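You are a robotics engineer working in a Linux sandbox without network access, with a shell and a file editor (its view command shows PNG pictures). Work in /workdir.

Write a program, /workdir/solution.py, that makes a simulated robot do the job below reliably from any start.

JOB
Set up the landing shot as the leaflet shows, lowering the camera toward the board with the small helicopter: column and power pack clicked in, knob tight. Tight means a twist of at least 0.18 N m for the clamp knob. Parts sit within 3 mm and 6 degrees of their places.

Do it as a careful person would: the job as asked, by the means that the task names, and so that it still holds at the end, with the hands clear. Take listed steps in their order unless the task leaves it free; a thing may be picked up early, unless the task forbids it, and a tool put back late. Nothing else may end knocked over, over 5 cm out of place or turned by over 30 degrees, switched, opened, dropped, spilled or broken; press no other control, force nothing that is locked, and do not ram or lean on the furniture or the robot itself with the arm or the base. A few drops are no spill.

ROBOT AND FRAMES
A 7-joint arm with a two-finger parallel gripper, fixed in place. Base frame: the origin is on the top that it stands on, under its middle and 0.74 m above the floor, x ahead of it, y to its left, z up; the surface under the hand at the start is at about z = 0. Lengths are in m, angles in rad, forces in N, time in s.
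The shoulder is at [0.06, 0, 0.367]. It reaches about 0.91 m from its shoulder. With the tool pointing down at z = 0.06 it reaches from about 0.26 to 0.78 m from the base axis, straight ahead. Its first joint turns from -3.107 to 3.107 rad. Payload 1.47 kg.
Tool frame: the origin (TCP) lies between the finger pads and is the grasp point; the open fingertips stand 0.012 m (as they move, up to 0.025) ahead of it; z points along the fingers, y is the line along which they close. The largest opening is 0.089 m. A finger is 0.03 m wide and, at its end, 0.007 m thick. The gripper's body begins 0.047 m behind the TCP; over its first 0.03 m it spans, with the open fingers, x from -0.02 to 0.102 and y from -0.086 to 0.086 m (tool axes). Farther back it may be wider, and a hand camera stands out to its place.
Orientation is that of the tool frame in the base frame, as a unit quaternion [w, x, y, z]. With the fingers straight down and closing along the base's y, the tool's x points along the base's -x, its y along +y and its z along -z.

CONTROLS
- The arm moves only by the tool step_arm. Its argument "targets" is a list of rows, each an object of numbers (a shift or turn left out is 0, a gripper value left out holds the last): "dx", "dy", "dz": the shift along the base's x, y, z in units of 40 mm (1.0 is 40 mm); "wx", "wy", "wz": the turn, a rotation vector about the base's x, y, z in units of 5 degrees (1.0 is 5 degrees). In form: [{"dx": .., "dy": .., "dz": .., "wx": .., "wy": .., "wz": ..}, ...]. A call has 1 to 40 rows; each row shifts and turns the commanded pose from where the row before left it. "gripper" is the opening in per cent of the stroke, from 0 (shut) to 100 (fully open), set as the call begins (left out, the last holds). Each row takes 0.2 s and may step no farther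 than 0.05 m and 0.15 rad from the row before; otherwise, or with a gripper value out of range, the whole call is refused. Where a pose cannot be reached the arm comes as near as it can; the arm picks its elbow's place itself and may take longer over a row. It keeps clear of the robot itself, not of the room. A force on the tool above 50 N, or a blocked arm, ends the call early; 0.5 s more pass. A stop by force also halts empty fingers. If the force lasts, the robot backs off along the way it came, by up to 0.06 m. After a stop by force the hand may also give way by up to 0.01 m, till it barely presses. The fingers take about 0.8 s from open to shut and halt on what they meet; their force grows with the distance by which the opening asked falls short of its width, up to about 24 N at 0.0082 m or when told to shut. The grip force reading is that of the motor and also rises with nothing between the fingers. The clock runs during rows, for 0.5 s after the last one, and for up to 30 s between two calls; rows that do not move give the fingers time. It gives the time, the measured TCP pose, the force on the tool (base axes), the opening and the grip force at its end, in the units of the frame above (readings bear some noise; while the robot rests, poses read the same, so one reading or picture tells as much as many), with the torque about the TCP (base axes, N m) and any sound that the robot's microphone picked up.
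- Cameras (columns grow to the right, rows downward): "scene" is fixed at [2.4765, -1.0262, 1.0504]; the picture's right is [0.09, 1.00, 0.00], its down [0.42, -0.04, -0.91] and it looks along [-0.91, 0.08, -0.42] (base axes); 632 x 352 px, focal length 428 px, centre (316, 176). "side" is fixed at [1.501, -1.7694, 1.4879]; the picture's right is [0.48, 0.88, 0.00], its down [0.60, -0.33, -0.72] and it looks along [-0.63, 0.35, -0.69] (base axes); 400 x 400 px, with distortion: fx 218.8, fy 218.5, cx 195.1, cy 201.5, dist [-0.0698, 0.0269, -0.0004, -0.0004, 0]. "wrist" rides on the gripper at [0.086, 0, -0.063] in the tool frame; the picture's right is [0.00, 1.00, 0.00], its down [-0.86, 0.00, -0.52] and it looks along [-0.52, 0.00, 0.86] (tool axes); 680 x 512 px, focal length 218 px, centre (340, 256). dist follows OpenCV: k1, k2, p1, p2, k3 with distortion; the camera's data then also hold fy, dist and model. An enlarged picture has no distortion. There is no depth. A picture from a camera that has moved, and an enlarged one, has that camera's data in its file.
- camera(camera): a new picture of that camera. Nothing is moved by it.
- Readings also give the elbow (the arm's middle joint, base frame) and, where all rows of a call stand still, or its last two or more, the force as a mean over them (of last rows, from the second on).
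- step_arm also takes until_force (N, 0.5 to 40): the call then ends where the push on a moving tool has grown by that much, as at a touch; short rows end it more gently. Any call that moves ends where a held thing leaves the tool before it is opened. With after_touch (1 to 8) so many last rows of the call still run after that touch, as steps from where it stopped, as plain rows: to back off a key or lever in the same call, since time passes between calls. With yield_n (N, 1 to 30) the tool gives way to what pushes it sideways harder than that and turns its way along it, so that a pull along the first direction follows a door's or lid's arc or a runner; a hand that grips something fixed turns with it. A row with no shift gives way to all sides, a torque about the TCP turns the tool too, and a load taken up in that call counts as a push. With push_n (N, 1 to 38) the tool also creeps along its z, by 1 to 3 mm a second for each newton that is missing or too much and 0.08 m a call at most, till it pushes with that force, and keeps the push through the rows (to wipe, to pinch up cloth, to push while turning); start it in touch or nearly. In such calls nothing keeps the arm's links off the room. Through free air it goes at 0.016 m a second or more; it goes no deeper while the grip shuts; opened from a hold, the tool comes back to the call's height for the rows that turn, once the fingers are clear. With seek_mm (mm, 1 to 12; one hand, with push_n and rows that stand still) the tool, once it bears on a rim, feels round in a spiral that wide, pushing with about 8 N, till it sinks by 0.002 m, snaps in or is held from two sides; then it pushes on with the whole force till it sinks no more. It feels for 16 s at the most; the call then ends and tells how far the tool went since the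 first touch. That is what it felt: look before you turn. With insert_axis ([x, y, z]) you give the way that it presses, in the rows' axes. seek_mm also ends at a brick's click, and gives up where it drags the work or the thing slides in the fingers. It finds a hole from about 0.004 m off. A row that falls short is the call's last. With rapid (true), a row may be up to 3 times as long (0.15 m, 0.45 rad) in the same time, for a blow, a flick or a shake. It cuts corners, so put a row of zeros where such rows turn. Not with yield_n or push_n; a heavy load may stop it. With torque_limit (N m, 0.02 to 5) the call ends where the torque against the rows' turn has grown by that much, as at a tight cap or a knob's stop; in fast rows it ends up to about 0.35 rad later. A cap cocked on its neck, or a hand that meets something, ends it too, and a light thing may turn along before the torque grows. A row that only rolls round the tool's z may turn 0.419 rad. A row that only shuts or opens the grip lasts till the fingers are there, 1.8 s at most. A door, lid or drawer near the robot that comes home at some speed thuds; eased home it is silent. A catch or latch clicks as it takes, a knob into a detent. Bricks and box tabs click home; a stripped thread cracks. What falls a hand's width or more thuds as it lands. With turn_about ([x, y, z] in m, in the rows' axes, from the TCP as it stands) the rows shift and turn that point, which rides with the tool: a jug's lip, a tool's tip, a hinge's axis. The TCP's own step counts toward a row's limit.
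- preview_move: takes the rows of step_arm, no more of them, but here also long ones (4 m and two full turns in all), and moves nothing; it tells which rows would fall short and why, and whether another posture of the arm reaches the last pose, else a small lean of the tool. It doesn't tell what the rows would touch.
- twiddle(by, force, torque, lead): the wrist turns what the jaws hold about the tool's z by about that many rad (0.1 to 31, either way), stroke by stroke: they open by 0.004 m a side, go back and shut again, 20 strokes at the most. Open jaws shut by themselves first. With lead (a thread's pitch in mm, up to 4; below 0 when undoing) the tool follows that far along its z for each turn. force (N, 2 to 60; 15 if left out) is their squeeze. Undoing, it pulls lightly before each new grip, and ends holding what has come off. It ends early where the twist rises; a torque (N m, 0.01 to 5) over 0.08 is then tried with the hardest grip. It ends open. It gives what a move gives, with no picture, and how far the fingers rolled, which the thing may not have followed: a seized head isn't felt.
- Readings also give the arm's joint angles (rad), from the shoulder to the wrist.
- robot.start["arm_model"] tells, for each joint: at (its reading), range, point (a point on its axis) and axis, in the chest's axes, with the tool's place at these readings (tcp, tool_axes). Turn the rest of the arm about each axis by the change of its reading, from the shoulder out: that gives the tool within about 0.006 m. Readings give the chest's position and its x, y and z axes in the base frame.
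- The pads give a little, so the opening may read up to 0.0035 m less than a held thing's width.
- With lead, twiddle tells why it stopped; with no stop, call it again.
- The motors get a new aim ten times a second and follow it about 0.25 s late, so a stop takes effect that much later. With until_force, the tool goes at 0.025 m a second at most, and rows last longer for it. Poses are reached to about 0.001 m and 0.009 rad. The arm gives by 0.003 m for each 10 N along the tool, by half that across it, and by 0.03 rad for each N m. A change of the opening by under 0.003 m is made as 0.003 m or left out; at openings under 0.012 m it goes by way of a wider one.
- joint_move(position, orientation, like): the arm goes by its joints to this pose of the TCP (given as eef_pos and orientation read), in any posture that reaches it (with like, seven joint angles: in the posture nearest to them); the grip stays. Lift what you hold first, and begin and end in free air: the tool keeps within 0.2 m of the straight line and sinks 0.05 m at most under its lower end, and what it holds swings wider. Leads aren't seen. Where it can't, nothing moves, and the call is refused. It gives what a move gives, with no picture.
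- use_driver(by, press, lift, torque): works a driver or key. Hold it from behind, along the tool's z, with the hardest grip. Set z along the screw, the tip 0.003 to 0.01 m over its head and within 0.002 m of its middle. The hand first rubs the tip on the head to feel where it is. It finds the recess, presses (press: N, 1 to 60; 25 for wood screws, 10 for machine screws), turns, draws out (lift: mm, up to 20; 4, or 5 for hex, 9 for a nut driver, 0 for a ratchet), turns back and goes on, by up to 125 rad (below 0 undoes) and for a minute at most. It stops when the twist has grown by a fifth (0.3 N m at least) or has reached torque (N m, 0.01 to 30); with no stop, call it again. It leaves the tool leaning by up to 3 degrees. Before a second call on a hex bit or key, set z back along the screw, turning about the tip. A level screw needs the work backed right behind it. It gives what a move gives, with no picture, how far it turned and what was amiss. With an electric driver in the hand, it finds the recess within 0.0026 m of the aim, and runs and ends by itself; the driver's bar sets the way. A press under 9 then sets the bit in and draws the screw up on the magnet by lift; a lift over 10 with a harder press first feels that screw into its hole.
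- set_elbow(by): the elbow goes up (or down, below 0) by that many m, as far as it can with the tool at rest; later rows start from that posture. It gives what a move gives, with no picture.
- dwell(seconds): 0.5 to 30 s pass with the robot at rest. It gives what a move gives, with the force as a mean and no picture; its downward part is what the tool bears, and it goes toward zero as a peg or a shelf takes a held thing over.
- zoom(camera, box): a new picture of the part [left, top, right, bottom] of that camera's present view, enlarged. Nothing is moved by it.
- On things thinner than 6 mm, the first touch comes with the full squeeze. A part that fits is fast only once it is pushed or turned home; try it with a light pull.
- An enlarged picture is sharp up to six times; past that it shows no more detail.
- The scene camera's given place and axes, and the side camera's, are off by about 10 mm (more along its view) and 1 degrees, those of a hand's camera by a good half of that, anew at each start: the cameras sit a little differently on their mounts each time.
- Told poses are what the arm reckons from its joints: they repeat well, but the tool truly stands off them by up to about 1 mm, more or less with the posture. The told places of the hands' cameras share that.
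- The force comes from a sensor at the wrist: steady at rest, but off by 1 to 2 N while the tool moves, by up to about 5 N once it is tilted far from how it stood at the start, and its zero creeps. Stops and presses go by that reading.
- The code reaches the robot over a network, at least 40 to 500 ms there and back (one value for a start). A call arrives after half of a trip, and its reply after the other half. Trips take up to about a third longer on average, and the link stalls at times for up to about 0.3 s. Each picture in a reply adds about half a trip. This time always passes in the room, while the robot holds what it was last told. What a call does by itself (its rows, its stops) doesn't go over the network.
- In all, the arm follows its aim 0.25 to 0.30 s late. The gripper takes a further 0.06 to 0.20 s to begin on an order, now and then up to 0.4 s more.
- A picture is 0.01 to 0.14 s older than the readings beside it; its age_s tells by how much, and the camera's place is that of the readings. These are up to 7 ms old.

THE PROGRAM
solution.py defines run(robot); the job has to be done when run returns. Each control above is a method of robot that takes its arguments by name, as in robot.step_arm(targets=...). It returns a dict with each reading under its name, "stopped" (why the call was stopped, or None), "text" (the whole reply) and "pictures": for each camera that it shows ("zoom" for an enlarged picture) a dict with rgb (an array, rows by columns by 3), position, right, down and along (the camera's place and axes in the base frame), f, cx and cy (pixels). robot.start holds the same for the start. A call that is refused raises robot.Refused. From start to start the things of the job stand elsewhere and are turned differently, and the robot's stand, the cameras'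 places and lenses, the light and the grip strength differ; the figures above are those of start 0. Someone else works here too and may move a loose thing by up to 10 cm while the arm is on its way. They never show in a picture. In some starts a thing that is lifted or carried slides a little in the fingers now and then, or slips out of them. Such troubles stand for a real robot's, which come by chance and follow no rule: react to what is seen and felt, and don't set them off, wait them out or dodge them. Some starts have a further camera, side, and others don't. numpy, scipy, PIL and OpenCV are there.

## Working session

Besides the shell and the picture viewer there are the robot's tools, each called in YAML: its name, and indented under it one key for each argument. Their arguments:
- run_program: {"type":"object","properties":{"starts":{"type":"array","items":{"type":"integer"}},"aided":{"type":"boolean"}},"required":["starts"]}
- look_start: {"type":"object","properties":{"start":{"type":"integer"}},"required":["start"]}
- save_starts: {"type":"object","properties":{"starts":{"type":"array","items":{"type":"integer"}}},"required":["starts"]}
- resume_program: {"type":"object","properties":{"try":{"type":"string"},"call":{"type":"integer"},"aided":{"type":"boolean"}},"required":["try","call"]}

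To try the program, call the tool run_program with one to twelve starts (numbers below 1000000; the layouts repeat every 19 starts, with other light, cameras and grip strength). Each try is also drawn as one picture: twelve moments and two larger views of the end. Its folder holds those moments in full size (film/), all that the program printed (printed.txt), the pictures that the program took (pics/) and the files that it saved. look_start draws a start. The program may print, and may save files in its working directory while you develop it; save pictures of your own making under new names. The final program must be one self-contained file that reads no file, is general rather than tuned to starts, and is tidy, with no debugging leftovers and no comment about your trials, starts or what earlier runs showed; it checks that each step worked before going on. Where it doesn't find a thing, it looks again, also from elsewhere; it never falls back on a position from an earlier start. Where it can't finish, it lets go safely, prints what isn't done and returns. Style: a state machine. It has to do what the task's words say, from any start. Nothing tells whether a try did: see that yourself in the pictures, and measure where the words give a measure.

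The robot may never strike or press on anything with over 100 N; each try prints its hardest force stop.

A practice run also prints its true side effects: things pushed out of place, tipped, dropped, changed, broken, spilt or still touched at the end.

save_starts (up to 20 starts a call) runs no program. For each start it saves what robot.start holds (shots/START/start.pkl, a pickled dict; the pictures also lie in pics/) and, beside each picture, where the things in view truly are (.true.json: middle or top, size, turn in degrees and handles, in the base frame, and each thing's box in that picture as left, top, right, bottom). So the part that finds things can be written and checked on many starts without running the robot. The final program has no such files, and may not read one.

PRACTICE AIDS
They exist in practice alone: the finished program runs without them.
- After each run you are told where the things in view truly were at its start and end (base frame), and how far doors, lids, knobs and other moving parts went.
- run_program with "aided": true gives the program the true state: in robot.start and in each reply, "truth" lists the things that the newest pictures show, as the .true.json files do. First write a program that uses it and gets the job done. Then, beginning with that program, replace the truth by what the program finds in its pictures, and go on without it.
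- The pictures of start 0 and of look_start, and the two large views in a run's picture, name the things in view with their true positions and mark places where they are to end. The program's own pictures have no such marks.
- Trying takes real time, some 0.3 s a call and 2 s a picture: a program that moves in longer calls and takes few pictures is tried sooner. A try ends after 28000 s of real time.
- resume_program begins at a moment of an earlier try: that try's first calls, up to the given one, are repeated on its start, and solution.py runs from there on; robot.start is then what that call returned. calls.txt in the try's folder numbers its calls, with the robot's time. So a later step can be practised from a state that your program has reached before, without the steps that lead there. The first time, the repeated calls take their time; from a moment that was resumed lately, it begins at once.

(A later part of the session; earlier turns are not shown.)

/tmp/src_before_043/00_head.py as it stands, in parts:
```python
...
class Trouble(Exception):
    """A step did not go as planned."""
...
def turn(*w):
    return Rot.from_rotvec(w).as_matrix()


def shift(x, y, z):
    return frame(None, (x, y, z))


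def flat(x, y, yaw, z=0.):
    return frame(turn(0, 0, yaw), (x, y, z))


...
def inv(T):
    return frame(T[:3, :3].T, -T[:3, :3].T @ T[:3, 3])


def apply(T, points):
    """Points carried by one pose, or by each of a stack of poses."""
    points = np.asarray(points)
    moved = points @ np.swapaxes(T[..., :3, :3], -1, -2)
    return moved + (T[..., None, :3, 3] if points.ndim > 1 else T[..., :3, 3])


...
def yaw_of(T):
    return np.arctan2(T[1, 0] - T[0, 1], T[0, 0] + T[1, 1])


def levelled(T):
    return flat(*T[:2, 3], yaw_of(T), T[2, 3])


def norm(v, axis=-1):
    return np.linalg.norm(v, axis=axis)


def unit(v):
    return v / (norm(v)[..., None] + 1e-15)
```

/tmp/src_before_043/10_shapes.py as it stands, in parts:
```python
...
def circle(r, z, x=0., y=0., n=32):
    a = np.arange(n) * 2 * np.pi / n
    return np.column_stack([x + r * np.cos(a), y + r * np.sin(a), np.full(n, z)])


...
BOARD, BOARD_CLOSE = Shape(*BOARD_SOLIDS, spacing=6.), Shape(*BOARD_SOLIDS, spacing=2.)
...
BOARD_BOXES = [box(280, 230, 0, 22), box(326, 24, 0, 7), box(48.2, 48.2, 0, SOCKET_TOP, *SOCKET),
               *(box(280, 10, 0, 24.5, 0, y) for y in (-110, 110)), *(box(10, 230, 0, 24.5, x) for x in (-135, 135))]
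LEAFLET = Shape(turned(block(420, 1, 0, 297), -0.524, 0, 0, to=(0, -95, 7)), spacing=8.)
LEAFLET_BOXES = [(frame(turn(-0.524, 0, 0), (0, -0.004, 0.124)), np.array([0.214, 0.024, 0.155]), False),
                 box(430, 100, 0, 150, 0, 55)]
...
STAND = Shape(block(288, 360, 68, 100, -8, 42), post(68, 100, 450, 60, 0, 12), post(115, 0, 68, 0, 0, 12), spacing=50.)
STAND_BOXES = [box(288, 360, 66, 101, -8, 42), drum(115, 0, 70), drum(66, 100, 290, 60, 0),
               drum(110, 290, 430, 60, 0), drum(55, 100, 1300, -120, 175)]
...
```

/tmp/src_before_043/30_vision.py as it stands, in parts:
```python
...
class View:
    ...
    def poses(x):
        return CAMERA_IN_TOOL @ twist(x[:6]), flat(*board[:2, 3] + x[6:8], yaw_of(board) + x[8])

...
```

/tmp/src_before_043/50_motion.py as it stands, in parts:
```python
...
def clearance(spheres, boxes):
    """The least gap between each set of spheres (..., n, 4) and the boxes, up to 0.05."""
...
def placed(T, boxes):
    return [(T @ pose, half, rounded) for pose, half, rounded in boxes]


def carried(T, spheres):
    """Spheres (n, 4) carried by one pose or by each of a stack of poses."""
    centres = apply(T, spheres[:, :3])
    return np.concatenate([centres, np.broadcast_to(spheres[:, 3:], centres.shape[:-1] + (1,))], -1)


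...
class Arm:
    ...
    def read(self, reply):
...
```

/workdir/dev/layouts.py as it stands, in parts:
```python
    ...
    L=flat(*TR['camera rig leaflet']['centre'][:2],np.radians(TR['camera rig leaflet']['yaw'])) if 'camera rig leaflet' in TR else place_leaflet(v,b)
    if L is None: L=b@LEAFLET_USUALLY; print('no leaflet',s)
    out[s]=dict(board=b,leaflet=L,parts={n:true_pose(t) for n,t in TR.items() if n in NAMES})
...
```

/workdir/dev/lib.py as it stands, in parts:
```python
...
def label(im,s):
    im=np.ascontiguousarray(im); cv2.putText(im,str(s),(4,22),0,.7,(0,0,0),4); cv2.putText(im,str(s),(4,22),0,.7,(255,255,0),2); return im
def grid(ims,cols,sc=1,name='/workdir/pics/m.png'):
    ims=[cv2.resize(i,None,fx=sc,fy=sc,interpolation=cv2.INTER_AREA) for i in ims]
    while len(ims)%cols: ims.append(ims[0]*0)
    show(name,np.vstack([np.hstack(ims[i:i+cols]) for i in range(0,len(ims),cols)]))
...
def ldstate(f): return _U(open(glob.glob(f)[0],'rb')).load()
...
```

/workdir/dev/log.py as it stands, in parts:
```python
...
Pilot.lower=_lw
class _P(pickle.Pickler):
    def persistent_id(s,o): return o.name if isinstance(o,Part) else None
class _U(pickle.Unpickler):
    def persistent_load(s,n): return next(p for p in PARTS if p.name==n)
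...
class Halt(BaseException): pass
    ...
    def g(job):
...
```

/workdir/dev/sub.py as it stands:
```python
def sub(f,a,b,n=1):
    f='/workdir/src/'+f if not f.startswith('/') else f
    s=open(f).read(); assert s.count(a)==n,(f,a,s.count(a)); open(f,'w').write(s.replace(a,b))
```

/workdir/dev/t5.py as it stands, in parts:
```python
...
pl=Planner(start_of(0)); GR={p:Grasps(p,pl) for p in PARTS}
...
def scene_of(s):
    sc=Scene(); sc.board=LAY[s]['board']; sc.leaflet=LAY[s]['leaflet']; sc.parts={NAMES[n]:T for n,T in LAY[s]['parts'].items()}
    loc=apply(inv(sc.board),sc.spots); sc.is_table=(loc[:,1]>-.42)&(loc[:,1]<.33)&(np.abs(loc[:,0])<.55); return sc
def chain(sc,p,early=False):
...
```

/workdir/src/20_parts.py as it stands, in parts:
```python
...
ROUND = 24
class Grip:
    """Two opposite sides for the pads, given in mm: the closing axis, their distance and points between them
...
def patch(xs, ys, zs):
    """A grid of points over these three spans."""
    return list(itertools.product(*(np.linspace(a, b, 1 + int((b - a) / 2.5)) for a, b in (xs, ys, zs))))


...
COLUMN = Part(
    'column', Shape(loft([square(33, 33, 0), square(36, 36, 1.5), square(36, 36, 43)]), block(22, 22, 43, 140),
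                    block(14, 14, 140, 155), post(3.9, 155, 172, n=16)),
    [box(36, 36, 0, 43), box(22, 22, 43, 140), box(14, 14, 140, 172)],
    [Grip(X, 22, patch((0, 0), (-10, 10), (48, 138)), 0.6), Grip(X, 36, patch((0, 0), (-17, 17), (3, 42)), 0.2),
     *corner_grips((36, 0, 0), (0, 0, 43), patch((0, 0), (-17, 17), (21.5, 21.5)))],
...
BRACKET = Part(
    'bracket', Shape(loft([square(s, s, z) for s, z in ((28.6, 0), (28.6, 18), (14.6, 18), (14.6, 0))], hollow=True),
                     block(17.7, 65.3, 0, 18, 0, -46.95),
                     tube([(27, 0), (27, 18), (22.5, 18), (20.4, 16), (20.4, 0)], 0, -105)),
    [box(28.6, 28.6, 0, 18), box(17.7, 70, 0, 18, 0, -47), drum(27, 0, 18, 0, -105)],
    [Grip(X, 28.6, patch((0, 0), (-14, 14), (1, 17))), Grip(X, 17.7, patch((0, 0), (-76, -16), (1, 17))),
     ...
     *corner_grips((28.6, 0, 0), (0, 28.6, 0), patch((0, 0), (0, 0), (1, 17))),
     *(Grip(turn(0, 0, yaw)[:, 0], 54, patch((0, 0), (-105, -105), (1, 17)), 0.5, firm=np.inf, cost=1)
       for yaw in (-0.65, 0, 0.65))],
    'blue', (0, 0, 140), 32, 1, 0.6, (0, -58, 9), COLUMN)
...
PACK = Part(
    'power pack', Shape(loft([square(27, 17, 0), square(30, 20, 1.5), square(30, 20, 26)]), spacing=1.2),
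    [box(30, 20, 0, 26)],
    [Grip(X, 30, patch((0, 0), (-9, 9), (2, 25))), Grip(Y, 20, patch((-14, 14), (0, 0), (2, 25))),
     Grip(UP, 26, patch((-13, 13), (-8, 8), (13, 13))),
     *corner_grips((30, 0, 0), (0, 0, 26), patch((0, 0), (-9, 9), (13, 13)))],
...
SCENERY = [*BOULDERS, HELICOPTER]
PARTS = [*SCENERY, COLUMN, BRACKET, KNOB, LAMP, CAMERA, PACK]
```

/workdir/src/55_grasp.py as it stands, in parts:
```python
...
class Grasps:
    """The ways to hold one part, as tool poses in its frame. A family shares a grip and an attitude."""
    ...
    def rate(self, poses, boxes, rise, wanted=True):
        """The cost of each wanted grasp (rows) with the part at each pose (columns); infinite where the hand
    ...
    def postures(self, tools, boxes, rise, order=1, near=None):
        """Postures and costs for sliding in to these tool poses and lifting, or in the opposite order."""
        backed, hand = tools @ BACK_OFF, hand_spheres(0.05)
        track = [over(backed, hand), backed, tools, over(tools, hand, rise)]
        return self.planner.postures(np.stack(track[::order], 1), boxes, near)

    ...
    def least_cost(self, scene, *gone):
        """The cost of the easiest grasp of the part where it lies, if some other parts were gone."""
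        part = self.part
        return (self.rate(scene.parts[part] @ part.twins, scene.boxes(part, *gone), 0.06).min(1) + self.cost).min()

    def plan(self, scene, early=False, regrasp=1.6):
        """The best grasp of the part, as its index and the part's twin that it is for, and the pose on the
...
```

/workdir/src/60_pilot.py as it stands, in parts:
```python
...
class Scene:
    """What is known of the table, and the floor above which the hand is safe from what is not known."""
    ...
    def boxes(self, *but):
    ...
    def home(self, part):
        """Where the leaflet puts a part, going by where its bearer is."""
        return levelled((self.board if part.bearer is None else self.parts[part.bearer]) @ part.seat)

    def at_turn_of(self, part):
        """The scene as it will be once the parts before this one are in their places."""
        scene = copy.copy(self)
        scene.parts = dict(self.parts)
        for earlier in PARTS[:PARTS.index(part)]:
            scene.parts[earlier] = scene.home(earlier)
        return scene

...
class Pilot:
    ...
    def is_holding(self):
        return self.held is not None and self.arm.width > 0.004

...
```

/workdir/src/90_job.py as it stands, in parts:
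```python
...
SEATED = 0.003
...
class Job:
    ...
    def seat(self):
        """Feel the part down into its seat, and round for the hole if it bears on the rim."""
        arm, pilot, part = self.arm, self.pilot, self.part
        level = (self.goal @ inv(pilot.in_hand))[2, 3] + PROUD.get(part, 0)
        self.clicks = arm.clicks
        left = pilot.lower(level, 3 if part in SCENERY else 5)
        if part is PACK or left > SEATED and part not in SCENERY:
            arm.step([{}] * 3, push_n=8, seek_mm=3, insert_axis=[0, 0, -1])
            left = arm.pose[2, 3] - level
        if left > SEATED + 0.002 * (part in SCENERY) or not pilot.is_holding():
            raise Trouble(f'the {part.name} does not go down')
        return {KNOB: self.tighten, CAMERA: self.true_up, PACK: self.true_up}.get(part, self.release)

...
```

```bash
cd /workdir; cat > /tmp/e.py <<'E'
exec(open('dev/sub.py').read())
sub('90_job.py','''        if left > SEATED + 0.002 * (part in SCENERY) or not pilot.is_holding():
            raise Trouble(f'the {part.name} does not go down')
''','''        if not (-0.004 < left < SEATED + 0.002 * (part in SCENERY) and pilot.is_holding()):
            raise Trouble(f'the {part.name} does not find its seat')
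''')
E
python /tmp/e.py; cat > /tmp/a.py <<'E'
exec(open('dev/t5.py').read())
D=collections.defaultdict(list)
for s in range(19):
    sc=scene_of(s)
    for p,T in sc.parts.items():
        sp=carried(T,p.spheres-(0,0,0,.002)); flat_sp=sp.copy(); flat_sp[:,2]=.08
        mid=apply(T,p.shape.middle); sc2=Scene(); 
        D[p.name].append((norm(mid[:2]),clearance(flat_sp,STAND_BOXES),clearance(sp,placed(sc.leaflet,LEAFLET_BOXES)),clearance(sp,[b for o,U in sc.parts.items() if o is not p for b in placed(U,o.boxes)]),mid[2],T[2,2]))
for k,v in D.items():
    v=np.array(v); print(k,len(v)); print('  r',np.sort(v[:,0])[[0,1,2,-3,-2,-1]].round(2),'stand',np.sort(v[:,1])[:4].round(3),'leaflet',np.sort(v[:,2])[:4].round(3),'others',np.sort(v[:,3])[:4].round(3),'z',np.sort(v[:,4])[[0,-3,-2,-1]].round(3),'up',v[:,5].round(1).tolist() if k in('column','power pack') else '')
E
python /tmp/a.py
```

```text
black boulder 19
  r [0.27 0.27 0.28 0.68 0.69 0.71] stand [0.018 0.05  0.05  0.05 ] leaflet [0.05 0.05 0.05 0.05] others [0.029 0.035 0.036 0.042] z [0.015 0.015 0.015 0.015] up 
white boulder 19
  r [0.16 0.17 0.19 0.76 0.78 0.79] stand [-0.005 -0.002  0.002  0.005] leaflet [0.05 0.05 0.05 0.05] others [0.033 0.034 0.044 0.047] z [0.015 0.015 0.015 0.015] up 
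helicopter 19
  r [0.27 0.28 0.3  0.71 0.77 0.83] stand [-0.007  0.     0.028  0.05 ] leaflet [0.04  0.046 0.05  0.05 ] others [0.028 0.037 0.04  0.043] z [0.035 0.035 0.035 0.035] up 
bracket 19
  r [0.29 0.33 0.39 0.86 0.86 0.87] stand [0.036 0.05  0.05  0.05 ] leaflet [0.031 0.038 0.042 0.049] others [0.028 0.029 0.038 0.04 ] z [0.009 0.009 0.009 0.009] up 
lamp 19
  r [0.22 0.3  0.34 0.78 0.86 0.88] stand [0.044 0.05  0.05  0.05 ] leaflet [0.049 0.05  0.05  0.05 ] others [0.025 0.029 0.047 0.048] z [0.017 0.017 0.017 0.017] up 
camera 19
  r [0.31 0.32 0.32 0.85 0.89 0.9 ] stand [0.05 0.05 0.05 0.05] leaflet [0.05 0.05 0.05 0.05] others [0.029 0.031 0.036 0.048] z [0.038 0.038 0.038 0.038] up 
column 19
  r [0.3  0.3  0.34 0.65 0.7  0.81] stand [0.022 0.026 0.046 0.05 ] leaflet [-0.01   0.02   0.023  0.024] others [0.027 0.031 0.031 0.033] z [0.015 0.015 0.015 0.086] up [-0.1, -0.1, -0.1, -0.1, -0.1, -0.1, -0.1, -0.1, -0.1, -0.1, -0.1, -0.1, -0.1, -0.1, -0.1, -0.1, 1.0, -0.1, -0.1]
knob 18
  r [0.23 0.24 0.3  0.68 0.73 0.78] stand [0.05 0.05 0.05 0.05] leaflet [0.022 0.05  0.05  0.05 ] others [0.026 0.037 0.038 0.047] z [0.009 0.009 0.009 0.009] up 
power pack 18
  r [0.26 0.28 0.34 0.79 0.82 0.84] stand [0.006 0.05  0.05  0.05 ] leaflet [0.019 0.021 0.035 0.05 ] others [0.03  0.038 0.039 0.041] z [0.01 0.01 0.01 0.01] up [0.0, 0.0, 0.0, 0.0, 0.0, 0.0, 0.0, 0.0, 0.0, 0.0, 0.0, 0.0, 0.0, 0.0, 0.0, 0.0, 0.0, 0.0]
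```

```bash
cd /workdir; cat > dev/t20.py <<'E'
exec(open('/workdir/dev/t5.py').read())
def synth(seed):
    rng=np.random.default_rng(seed); s=seed%19; sc=scene_of(s); old=sc.parts; sc.parts={}
    d=flat(*rng.normal(size=2)*.02,0); sc.board=d@sc.board; sc.leaflet=d@sc.leaflet
    for p,T in old.items():
        for k in range(3000):
            mid=apply(T,p.shape.middle)*(1,1,0); to=mid+np.r_[rng.normal(size=2)*(.045+k*1e-4),0]
            U=shift(*to)@flat(0,0,rng.uniform(0,7))@shift(*-mid)@T
            sp=carried(U,p.spheres-(0,0,0,.002)); f=sp.copy(); f[:,2]=.08; g=sp.copy(); g[:,2]=.01; loc=apply(inv(sc.board),to)
            if (.17<norm(to)<.9 and clearance(f,STAND_BOXES)>-.005 and clearance(sp,placed(sc.leaflet,LEAFLET_BOXES))>.018 and clearance(g,placed(sc.board,BOARD_BOXES))>.012 and -.36<loc[1]<.27
                and clearance(g,[b for o,V in sc.parts.items() for b in placed(V,o.boxes)]+[(shift(9,9,9),np.ones(3),False)])>.025 and clearance(sp,[b for o,V in sc.parts.items() for b in placed(V,o.boxes)])>.025): break
        sc.parts[p]=U
    return sc
def play(sc):
    out=''; [g.used.clear() for g in GR.values()]; fails=[]
    for n,p in enumerate(PARTS):
        if p in sc.parts:
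            later=[l for l in PARTS[n+1:] if l in sc.parts]
            if np.isinf(GR[p].least_cost(sc)):
                for l in later:
                    if np.isfinite(GR[p].least_cost(sc,l)): out+=' AWAY '+l.name[:3]+chain(sc,l,True)+'|'; break
            elif p is COLUMN:
                for l in later:
                    if GR[l].least_cost(sc.at_turn_of(l))>GR[l].least_cost(sc)+1: out+=' EARLY '+l.name[:3]+chain(sc,l,True)+'|'
            T=sc.parts[p]; snap=copy.copy(sc); snap.parts=dict(sc.parts); c=chain(sc,p); out+=' '+p.name[:3]+c+'|'
            if 'FAIL' in c or 'LOOP' in c: m=apply(T,p.shape.middle); out+='(r%.2f %s)'%(norm(m[:2]),m[:2].round(2)); fails.append((p.name,vars(snap)))
        sc.parts[p]=sc.home(p)
    return out,fails
if sys.argv[0].endswith('t20.py'):
  for seed in range(*map(int,sys.argv[1:])):
    t=time.time(); out,fails=play(synth(seed)); print('%3d'%seed,out,round(time.time()-t),flush=True)
E
export OMP_NUM_THREADS=1 OPENBLAS_NUM_THREADS=1; (timeout 570 python dev/t20.py 0 100 2 > /tmp/s0.txt 2>&1 &  timeout 570 python dev/t20.py 1 100 2 > /tmp/s1.txt 2>&1; wait); cat /tmp/s0.txt /tmp/s1.txt | wc -l; cat /tmp/s0.txt /tmp/s1.txt | grep "FAIL\|LOOP\|Error" | cut -c1-260
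```

```text
46
  4  bla 15>15w31| whi 15>15w43| hel 0>0| col 11>11* 49>45| bra 45>45* 0>0| kno 0>0| lam 0>0| cam 0>0| pow FAIL|(r0.88 [0.72 0.51]) 23
  5  bla 0>0w35| whi 30>30w43| hel 15>15| col 19>75| bra FAIL|(r0.90 [ 0.82 -0.37]) kno 0>0| lam 30>30| cam 0>0| pow 0>90| 24
 27  bla 15>15w31| whi 15>15w34| hel 0>0| EARLY pow 15>58*[ 0.5  -0.03]| col 49>45| bra FAIL|(r0.86 [0.85 0.16]) kno 0>0| lam 0>0| cam 30>30| pow 17>0| 23
```

```bash
cd /workdir; cat > /tmp/a.py <<'E'
exec(open('dev/t5.py').read())
print(pl.kin.point.round(3)); print(pl.kin.lo,pl.kin.hi)
A=[]
for s in range(19):
    sc=scene_of(s)
    for p,T in sc.parts.items():
        m=apply(T,p.shape.middle); A.append((round(norm(m[:2]-(.06,0)),3),round(norm(m-(.06,0,.367)),3),round(norm(m[:2]),3),p.name,s))
print(*sorted(A)[-14:],sep='\n'); print(*sorted(A)[:8],sep='\n')
sc0=scene_of(0)
for p in PARTS:
    T=sc0.parts[p]; mid=apply(T,p.shape.middle)*(1,1,0); out=''
    for r in (.76,.78,.8,.82,.84,.86):
        ok=0
        for yaw in np.arange(8)*np.pi/4+.2:
            sc=Scene(); sc.parts={p:flat(.06+r,0,yaw)@shift(*-mid)@T}; ok+=np.isfinite(GR[p].least_cost(sc))
        out+=' %.2f:%d'%(r,ok)
    print(p.name,out,flush=True)
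E
python /tmp/a.py
```

```text
[[ 0.06   0.     0.367]
 [ 0.06   0.     0.367]
 [ 0.022  0.055  0.652]
 [ 0.068  0.033  0.663]
 [ 0.365 -0.131  0.572]
 [ 0.365 -0.131  0.572]
 [ 0.431 -0.17   0.476]]
[-3.0543 -2.0246 -3.0543 -0.0524 -3.0543 -1.6581 -3.0543] [3.0543 2.0595 3.0543 3.1591 3.0543 3.1067 3.0543]
(np.float64(0.761), np.float64(0.84), np.float64(0.817), 'power pack', 15)
(np.float64(0.764), np.float64(0.831), np.float64(0.82), 'camera', 7)
(np.float64(0.769), np.float64(0.848), np.float64(0.823), 'bracket', 15)
(np.float64(0.769), np.float64(0.848), np.float64(0.828), 'bracket', 0)
(np.float64(0.778), np.float64(0.846), np.float64(0.832), 'helicopter', 16)
(np.float64(0.787), np.float64(0.865), np.float64(0.839), 'power pack', 4)
(np.float64(0.79), np.float64(0.856), np.float64(0.85), 'camera', 8)
(np.float64(0.801), np.float64(0.877), np.float64(0.857), 'bracket', 5)
(np.float64(0.803), np.float64(0.876), np.float64(0.858), 'lamp', 10)
(np.float64(0.806), np.float64(0.882), np.float64(0.863), 'bracket', 2)
(np.float64(0.81), np.float64(0.886), np.float64(0.868), 'bracket', 8)
(np.float64(0.824), np.float64(0.895), np.float64(0.876), 'lamp', 5)
(np.float64(0.834), np.float64(0.897), np.float64(0.894), 'camera', 10)
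(np.float64(0.838), np.float64(0.901), np.float64(0.897), 'camera', 6)
(np.float64(0.095), np.float64(0.364), np.float64(0.155), 'white boulder', 18)
(np.float64(0.11), np.float64(0.368), np.float64(0.17), 'white boulder', 6)
(np.float64(0.137), np.float64(0.377), np.float64(0.194), 'white boulder', 0)
(np.float64(0.148), np.float64(0.381), np.float64(0.204), 'white boulder', 2)
(np.float64(0.15), np.float64(0.382), np.float64(0.199), 'white boulder', 4)
(np.float64(0.155), np.float64(0.384), np.float64(0.205), 'white boulder', 17)
(np.float64(0.161), np.float64(0.387), np.float64(0.206), 'white boulder', 14)
(np.float64(0.167), np.float64(0.389), np.float64(0.227), 'white boulder', 3)
black boulder  0.76:8 0.78:8 0.80:8 0.82:8 0.84:8 0.86:6
white boulder  0.76:8 0.78:8 0.80:8 0.82:8 0.84:8 0.86:2
helicopter  0.76:8 0.78:8 0.80:8 0.82:8 0.84:8 0.86:6
column  0.76:8 0.78:8 0.80:8 0.82:8 0.84:6 0.86:6
bracket  0.76:8 0.78:8 0.80:8 0.82:8 0.84:7 0.86:6
knob  0.76:8 0.78:8 0.80:8 0.82:8 0.84:8 0.86:0
lamp  0.76:8 0.78:8 0.80:8 0.82:8 0.84:8 0.86:8
camera  0.76:8 0.78:8 0.80:8 0.82:8 0.84:8 0.86:8
power pack  0.76:8 0.78:8 0.80:8 0.82:8 0.84:8 0.86:0
```

```bash
cd /workdir; cat > dev/t21.py <<'E'
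exec(open('/workdir/dev/t5.py').read())
sc0=scene_of(0)
for p in [PARTS[int(a)] for a in sys.argv[1:]]:
    T=sc0.parts[p]; mid=apply(T,p.shape.middle)*(1,1,0); out=''
    for r in (.79,.81,.825,.84):
        ok=''
        for yaw in np.arange(8)*(np.pi/4 if p.folds==1 or p in (PACK,COLUMN) else np.pi/8)+.2:
            sc=sc0.at_turn_of(p); sc.parts={k:v for k,v in sc.parts.items() if PARTS.index(k)<PARTS.index(p)}; sc.parts[p]=flat(.06+r*np.cos(-.1),r*np.sin(-.1),yaw)@shift(*-mid)@T; GR[p].used.clear()
            try: i,tw,st=GR[p].plan(sc); ok+='*' if st is not None else '.'
            except Trouble: ok+='X' if np.isfinite(GR[p].least_cost(sc)) else '#'
            if p.folds==ROUND: break
        out+=' %.3f:%s'%(r,ok)
    print(p.name,out,flush=True)
E
export OMP_NUM_THREADS=1 OPENBLAS_NUM_THREADS=1; (timeout 570 python dev/t21.py 4 8 5 6 7 > /tmp/s0.txt 2>&1 &  timeout 570 python dev/t21.py 0 1 2 3 > /tmp/s1.txt 2>&1; wait); cat /tmp/s0.txt /tmp/s1.txt
```

```text
bracket  0.790:.*...*.. 0.810:.**..X.. 0.825:.**..#*. 0.840:.#*.*#*.
power pack  0.790:******** 0.810:******** 0.825:******** 0.840:********
knob  0.790:* 0.810:* 0.825:* 0.840:*
lamp  0.790:. 0.810:. 0.825:. 0.840:.
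camera  0.790:........ 0.810:........ 0.825:........ 0.840:........
black boulder  0.790:........ 0.810:........ 0.825:........ 0.840:.*......
white boulder  0.790:****..** 0.810:****..** 0.825:****..** 0.840:********
helicopter  0.790:.....**. 0.810:....**** 0.825:....**** 0.840:....****
column  0.790:****..** 0.810:****..** 0.825:***#..** 0.840:***#..#*
```

```bash
cd /workdir; cat > dev/t22.py <<'E'
exec(open('/workdir/dev/t5.py').read())
sc0=scene_of(0); p=BRACKET
mode=int(sys.argv[1])
if mode==1: p.grips+=[Grip(turn(0, 0, yaw)[:, 0], 54, patch((0, 0), (-105, -105), (1, 17)), 0.5, firm=np.inf, cost=1.2) for yaw in (-0.9,0.9)]
GR[p]=Grasps(p,pl); print(len(GR[p].poses))
T=levelled(sc0.parts[p]); T=flat(0,0,-yaw_of(T))@T; mid=apply(T,p.shape.middle)*(1,1,0)
for r in (.79,.81,.825,.84):
    ok=''
    for yaw in np.radians(np.arange(-90,91,10)):
        sc=sc0.at_turn_of(p); sc.parts={k:v for k,v in sc.parts.items() if PARTS.index(k)<PARTS.index(p)}; sc.parts[p]=flat(.06+r*np.cos(-.1),r*np.sin(-.1),yaw-.1)@shift(*-mid)@T; GR[p].used.clear()
        try: i,tw,st=GR[p].plan(sc); ok+='*' if st is not None else '.'
        except Trouble: ok+='X' if np.isfinite(GR[p].least_cost(sc)) else '#'
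    print(r,ok,flush=True)
E
export OMP_NUM_THREADS=1 OPENBLAS_NUM_THREADS=1; (timeout 570 python dev/t22.py 0 > /tmp/s0.txt 2>&1 &  timeout 570 python dev/t22.py 1 > /tmp/s1.txt 2>&1; wait); cat /tmp/s0.txt /tmp/s1.txt
```

```text
6698
0.79 ......*******......
0.81 .....****#***......
0.825 ....****##***......
0.84 ....****###***.....
7414
0.79 ......*******......
0.81 .....********......
0.825 ....*****#***......
0.84 ....*****##***.....
```

```bash
cd /workdir; sed -i 's/^if mode==1: \(.*\)for yaw in (-0.9,0.9)\]/\1for yaw in [(-1,1),(-1.1,1.1)][mode]]/; s/for r in (.79,.81,.825,.84)/for r in (.81,.825,.84)/; s/np.arange(-90,91,10)/np.arange(-30,31,5)/' dev/t22.py; export OMP_NUM_THREADS=1 OPENBLAS_NUM_THREADS=1; (timeout 570 python dev/t22.py 0 > /tmp/s0.txt 2>&1 &  timeout 570 python dev/t22.py 1 > /tmp/s1.txt 2>&1; wait); cat /tmp/s0.txt /tmp/s1.txt
```

```text
6970
0.81 *************
0.825 *******#*****
0.84 ******###****
6722
0.81 *****##******
0.825 ****####*****
0.84 ***######****
```

```bash
cd /workdir; cat > /tmp/e.py <<'E'
exec(open('dev/sub.py').read())
sub('20_parts.py','''0.5, firm=np.inf, cost=1)
       for yaw in (-0.65, 0, 0.65))],''','''0.5, firm=np.inf, cost=1 + yaw ** 4)
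       for yaw in (-1, -0.65, 0, 0.65, 1))],''')
sub('/workdir/dev/t20.py','.17<norm(to)<.9','.155<norm(to) and norm(apply(U,p.shape.middle)-(.06,0,.367))<.903')
sub('/workdir/dev/t20.py',"print('%3d'%seed,out,round(time.time()-t),flush=True)","print('%3d'%seed,out,round(time.time()-t),flush=True)\n    for n,v in fails: _P(open('/tmp/fail_%d_%s.pk'%(seed,n.replace(' ','-')),'wb')).dump(v)")
sub('/workdir/dev/t20.py',"def play(sc):","class _P(pickle.Pickler):\n    def persistent_id(s,o): return o.name if isinstance(o,Part) else None\ndef play(sc):")
E
python /tmp/e.py; awk 'length>120' src/*.py; export OMP_NUM_THREADS=1 OPENBLAS_NUM_THREADS=1; (python dev/t20.py 100 290 2 > /tmp/s0.txt 2>&1 &  python dev/t20.py 101 290 2 > /tmp/s1.txt 2>&1; wait); cat /tmp/s0.txt /tmp/s1.txt | wc -l; cat /tmp/s0.txt /tmp/s1.txt | grep "FAIL\|LOOP\|Error" | cut -c1-260
```

```text
Still running in the background as job /tmp/bash_jobs.1000/85f73393d37f (pid 13136).
```

```bash
cat /tmp/s0.txt /tmp/s1.txt | wc -l; cat /tmp/s0.txt /tmp/s1.txt | grep "FAIL\|LOOP\|Error" | cut -c1-260
```

```text
142
100  bla 15>15w35| whi 0>0w34| hel 30>30| col 34>60| bra FAIL|(r0.85 [ 0.81 -0.27]) kno 0>0| lam 45>45| cam 0>0| pow 0>90| 30
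138  bla 15>15w31| whi 30>30w43| hel 15>15| col 19>75| bra FAIL|(r0.85 [ 0.82 -0.23]) kno 0>0| lam 15>15| cam 0>0| pow 0>90| 28
160  bla 15>15w31| whi 15>15w34* 0>0w34| hel 0>0| col 19>75| bra FAIL|(r0.86 [0.83 0.24]) kno 0>0| lam 0>0| cam 15>15| pow 15>58* 17>0| 26
173  bla 15>15w31| whi 15>15w43| hel 0>0| col 49>45| bra 60>43* 17>0| kno 0>0| lam 0>0| cam 0>0| pow FAIL|(r0.83 [ 0.8  -0.25]) 39
195  bla 0>0w35| whi 15>15w34| hel 30>30| col 19>75| bra FAIL|(r0.86 [ 0.84 -0.18]) kno 0>0| lam 30>30| cam 0>0| pow 0>0* 0>90| 24
219  bla 15>15w32| whi 0>0w34| hel 30>30| col 34>60| bra 0>0| kno 15>15* 0>0| lam FAIL|(r0.86 [0.75 0.43]) cam 60>60| pow 0>90| 19
```

```bash
cd /workdir; cat > dev/t23.py <<'E'
exec(open('/workdir/dev/t20.py').read())
W,H=640,560; ims=[]
def plot(sc,name):
    im=np.full((H,W,3),235,np.uint8); B=sc.board
    P=lambda p:(int(300+500*p[0]),int(230-500*p[1])); loc=lambda T:inv(B)@T
    cv2.polylines(im,[np.array([P(p) for p in BOARD.v[:4]])],True,(200,120,30),2)
    cv2.polylines(im,[cv2.convexHull(np.array([P(p) for p in apply(loc(sc.leaflet),LEAFLET.v)]))],True,(100,100,100),1)
    cv2.polylines(im,[np.array([P(p) for p in apply(inv(B),STAND.v[:4])])],True,(0,0,0),1)
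    o=apply(inv(B),np.array([.06,0,0])); cv2.circle(im,P(o),30,(0,0,0),1); cv2.circle(im,P(o),int(500*.8),(150,150,150),1)
    for p,T in sc.parts.items():
        c={'dark':(30,30,30),'pale':(170,170,190),'blue':(0,0,255),'red':(255,0,0),'yellow':(220,200,0)}[p.colour]
        for pc in p.shape.pieces: cv2.fillConvexPoly(im,cv2.convexHull(np.array([P(q) for q in apply(loc(T),p.shape.v[pc])])),c)
    return label(im,name)
for f in sorted(glob.glob('/tmp/fail_*.pk')):
    sc=Scene(); vars(sc).update(ldstate(f)); p=next(p for p in PARTS if p.name==f[:-3].split('_')[2].replace('-',' ')); G=GR[p]; G.used.clear()
    s2=copy.copy(sc); s2.leaflet=shift(5,5,0); s3=Scene(); s3.parts={p:sc.parts[p]}
    print(f,'r %.3f'%norm(apply(sc.parts[p],p.shape.middle)[:2]-(.06,0)),'cost',G.least_cost(sc),'no leaflet',G.least_cost(s2),'no parts',G.least_cost(sc,*PARTS),'bare',G.least_cost(s3),chain(copy.deepcopy(sc) if 0 else sc,p) if 0 else '',flush=True)
    ims.append(plot(sc,f[10:]))
grid(ims,4,.6)
E
OMP_NUM_THREADS=1 python dev/t23.py
```

```text
/tmp/fail_100_bracket.pk r 0.793 cost inf no leaflet 3.901726700336676 no parts inf bare 3.8038278403750216 
/tmp/fail_138_bracket.pk r 0.790 cost 2.5349977542508206 no leaflet 2.5349977542508206 no parts 2.5349977542508206 bare 2.5349977542508206 
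/tmp/fail_160_bracket.pk r 0.806 cost 4.475325737867429 no leaflet 4.475325737867429 no parts 4.305340564951901 bare 4.305340564951901 
/tmp/fail_173_power-pack.pk r 0.776 cost inf no leaflet 1.6268599066173843 no parts inf bare 0.9824014900453544 
/tmp/fail_195_bracket.pk r 0.804 cost inf no leaflet 3.999390145312932 no parts inf bare 3.892028289473783 
/tmp/fail_219_lamp.pk r 0.810 cost inf no leaflet 1.4106648913893531 no parts inf bare 0.9952687244039231 
```

View /workdir/pics/m.png

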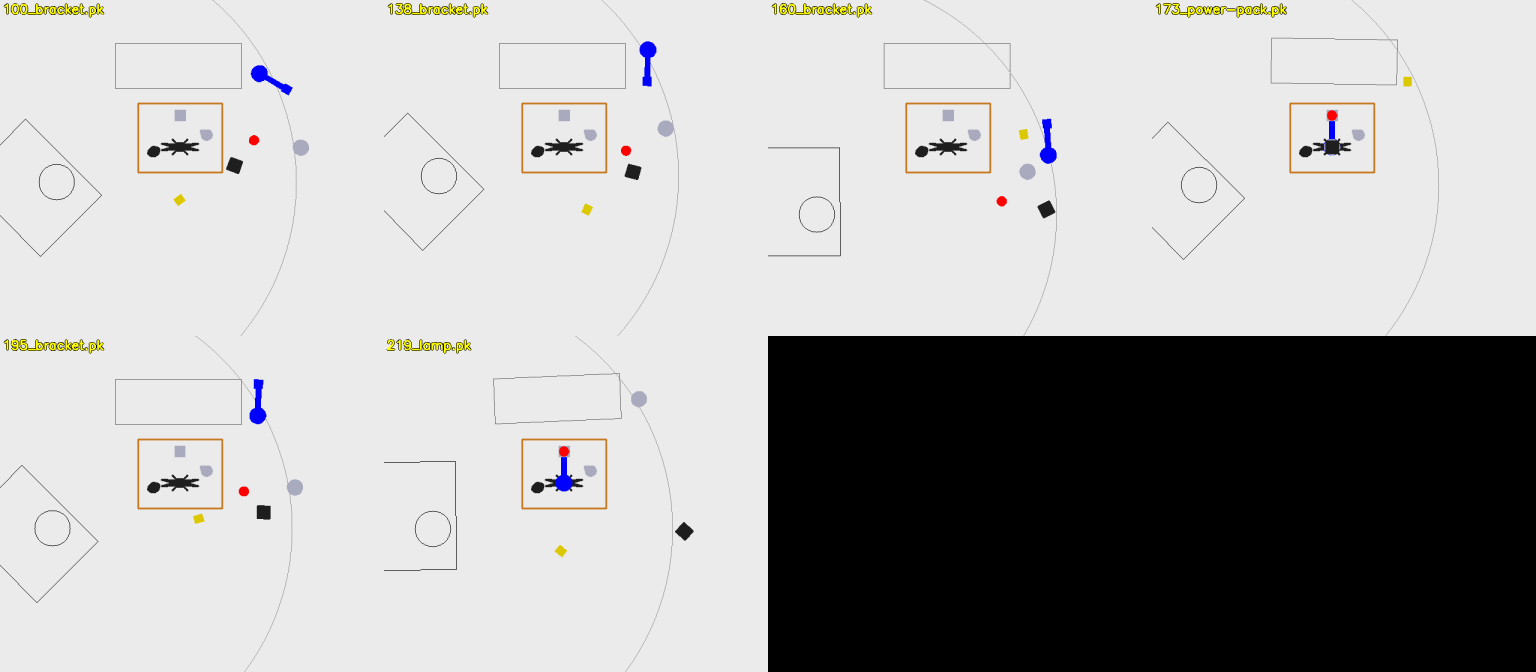

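```bash
cd /workdir; cat > /tmp/a.py <<'E'
exec(open('/workdir/dev/t20.py').read())
for f in ['/tmp/fail_138_bracket.pk','/tmp/fail_160_bracket.pk']:
    sc=Scene(); vars(sc).update(ldstate(f)); p=BRACKET; G=GR[p]; G.used.clear()
    pick=G.rate(sc.parts[p]@p.twins,sc.boxes(p),.06).min(1); ok=np.nonzero(np.isfinite(pick))[0]
    _,settles,_,down=G.ways_down
    for i in ok[:20]:
        t=sc.parts[p]@G.poses[i]; t2=t.copy(); t2[:2,3]+=.004*unit(t2[:2,3])
        print(i,G.family[i],G.widths[i],lean(t),round(pick[i]+G.cost[i],2),'far',G.postures(np.array([t,t2]),sc.boxes(p),.06)[1],'down',down[i].min(),'aside',G.aside[i])
    st=G.stage
    def s2(*a): r=st(*a); print('  stage',a[0],a[1],len(a[-1]),r is not None); return r
    G.stage=s2; print(chain(sc,p)); del G.stage
E
OMP_NUM_THREADS=1 python /tmp/a.py | head -70
```

```text
1177 31 0.0286 45 2.53 far [0.7104    inf] down 0.5412709 aside 0.14121074605963857
 FAIL
3964 206 0.054 30 4.48 far [0.7094    inf] down 0.2529132 aside inf
 FAIL
```

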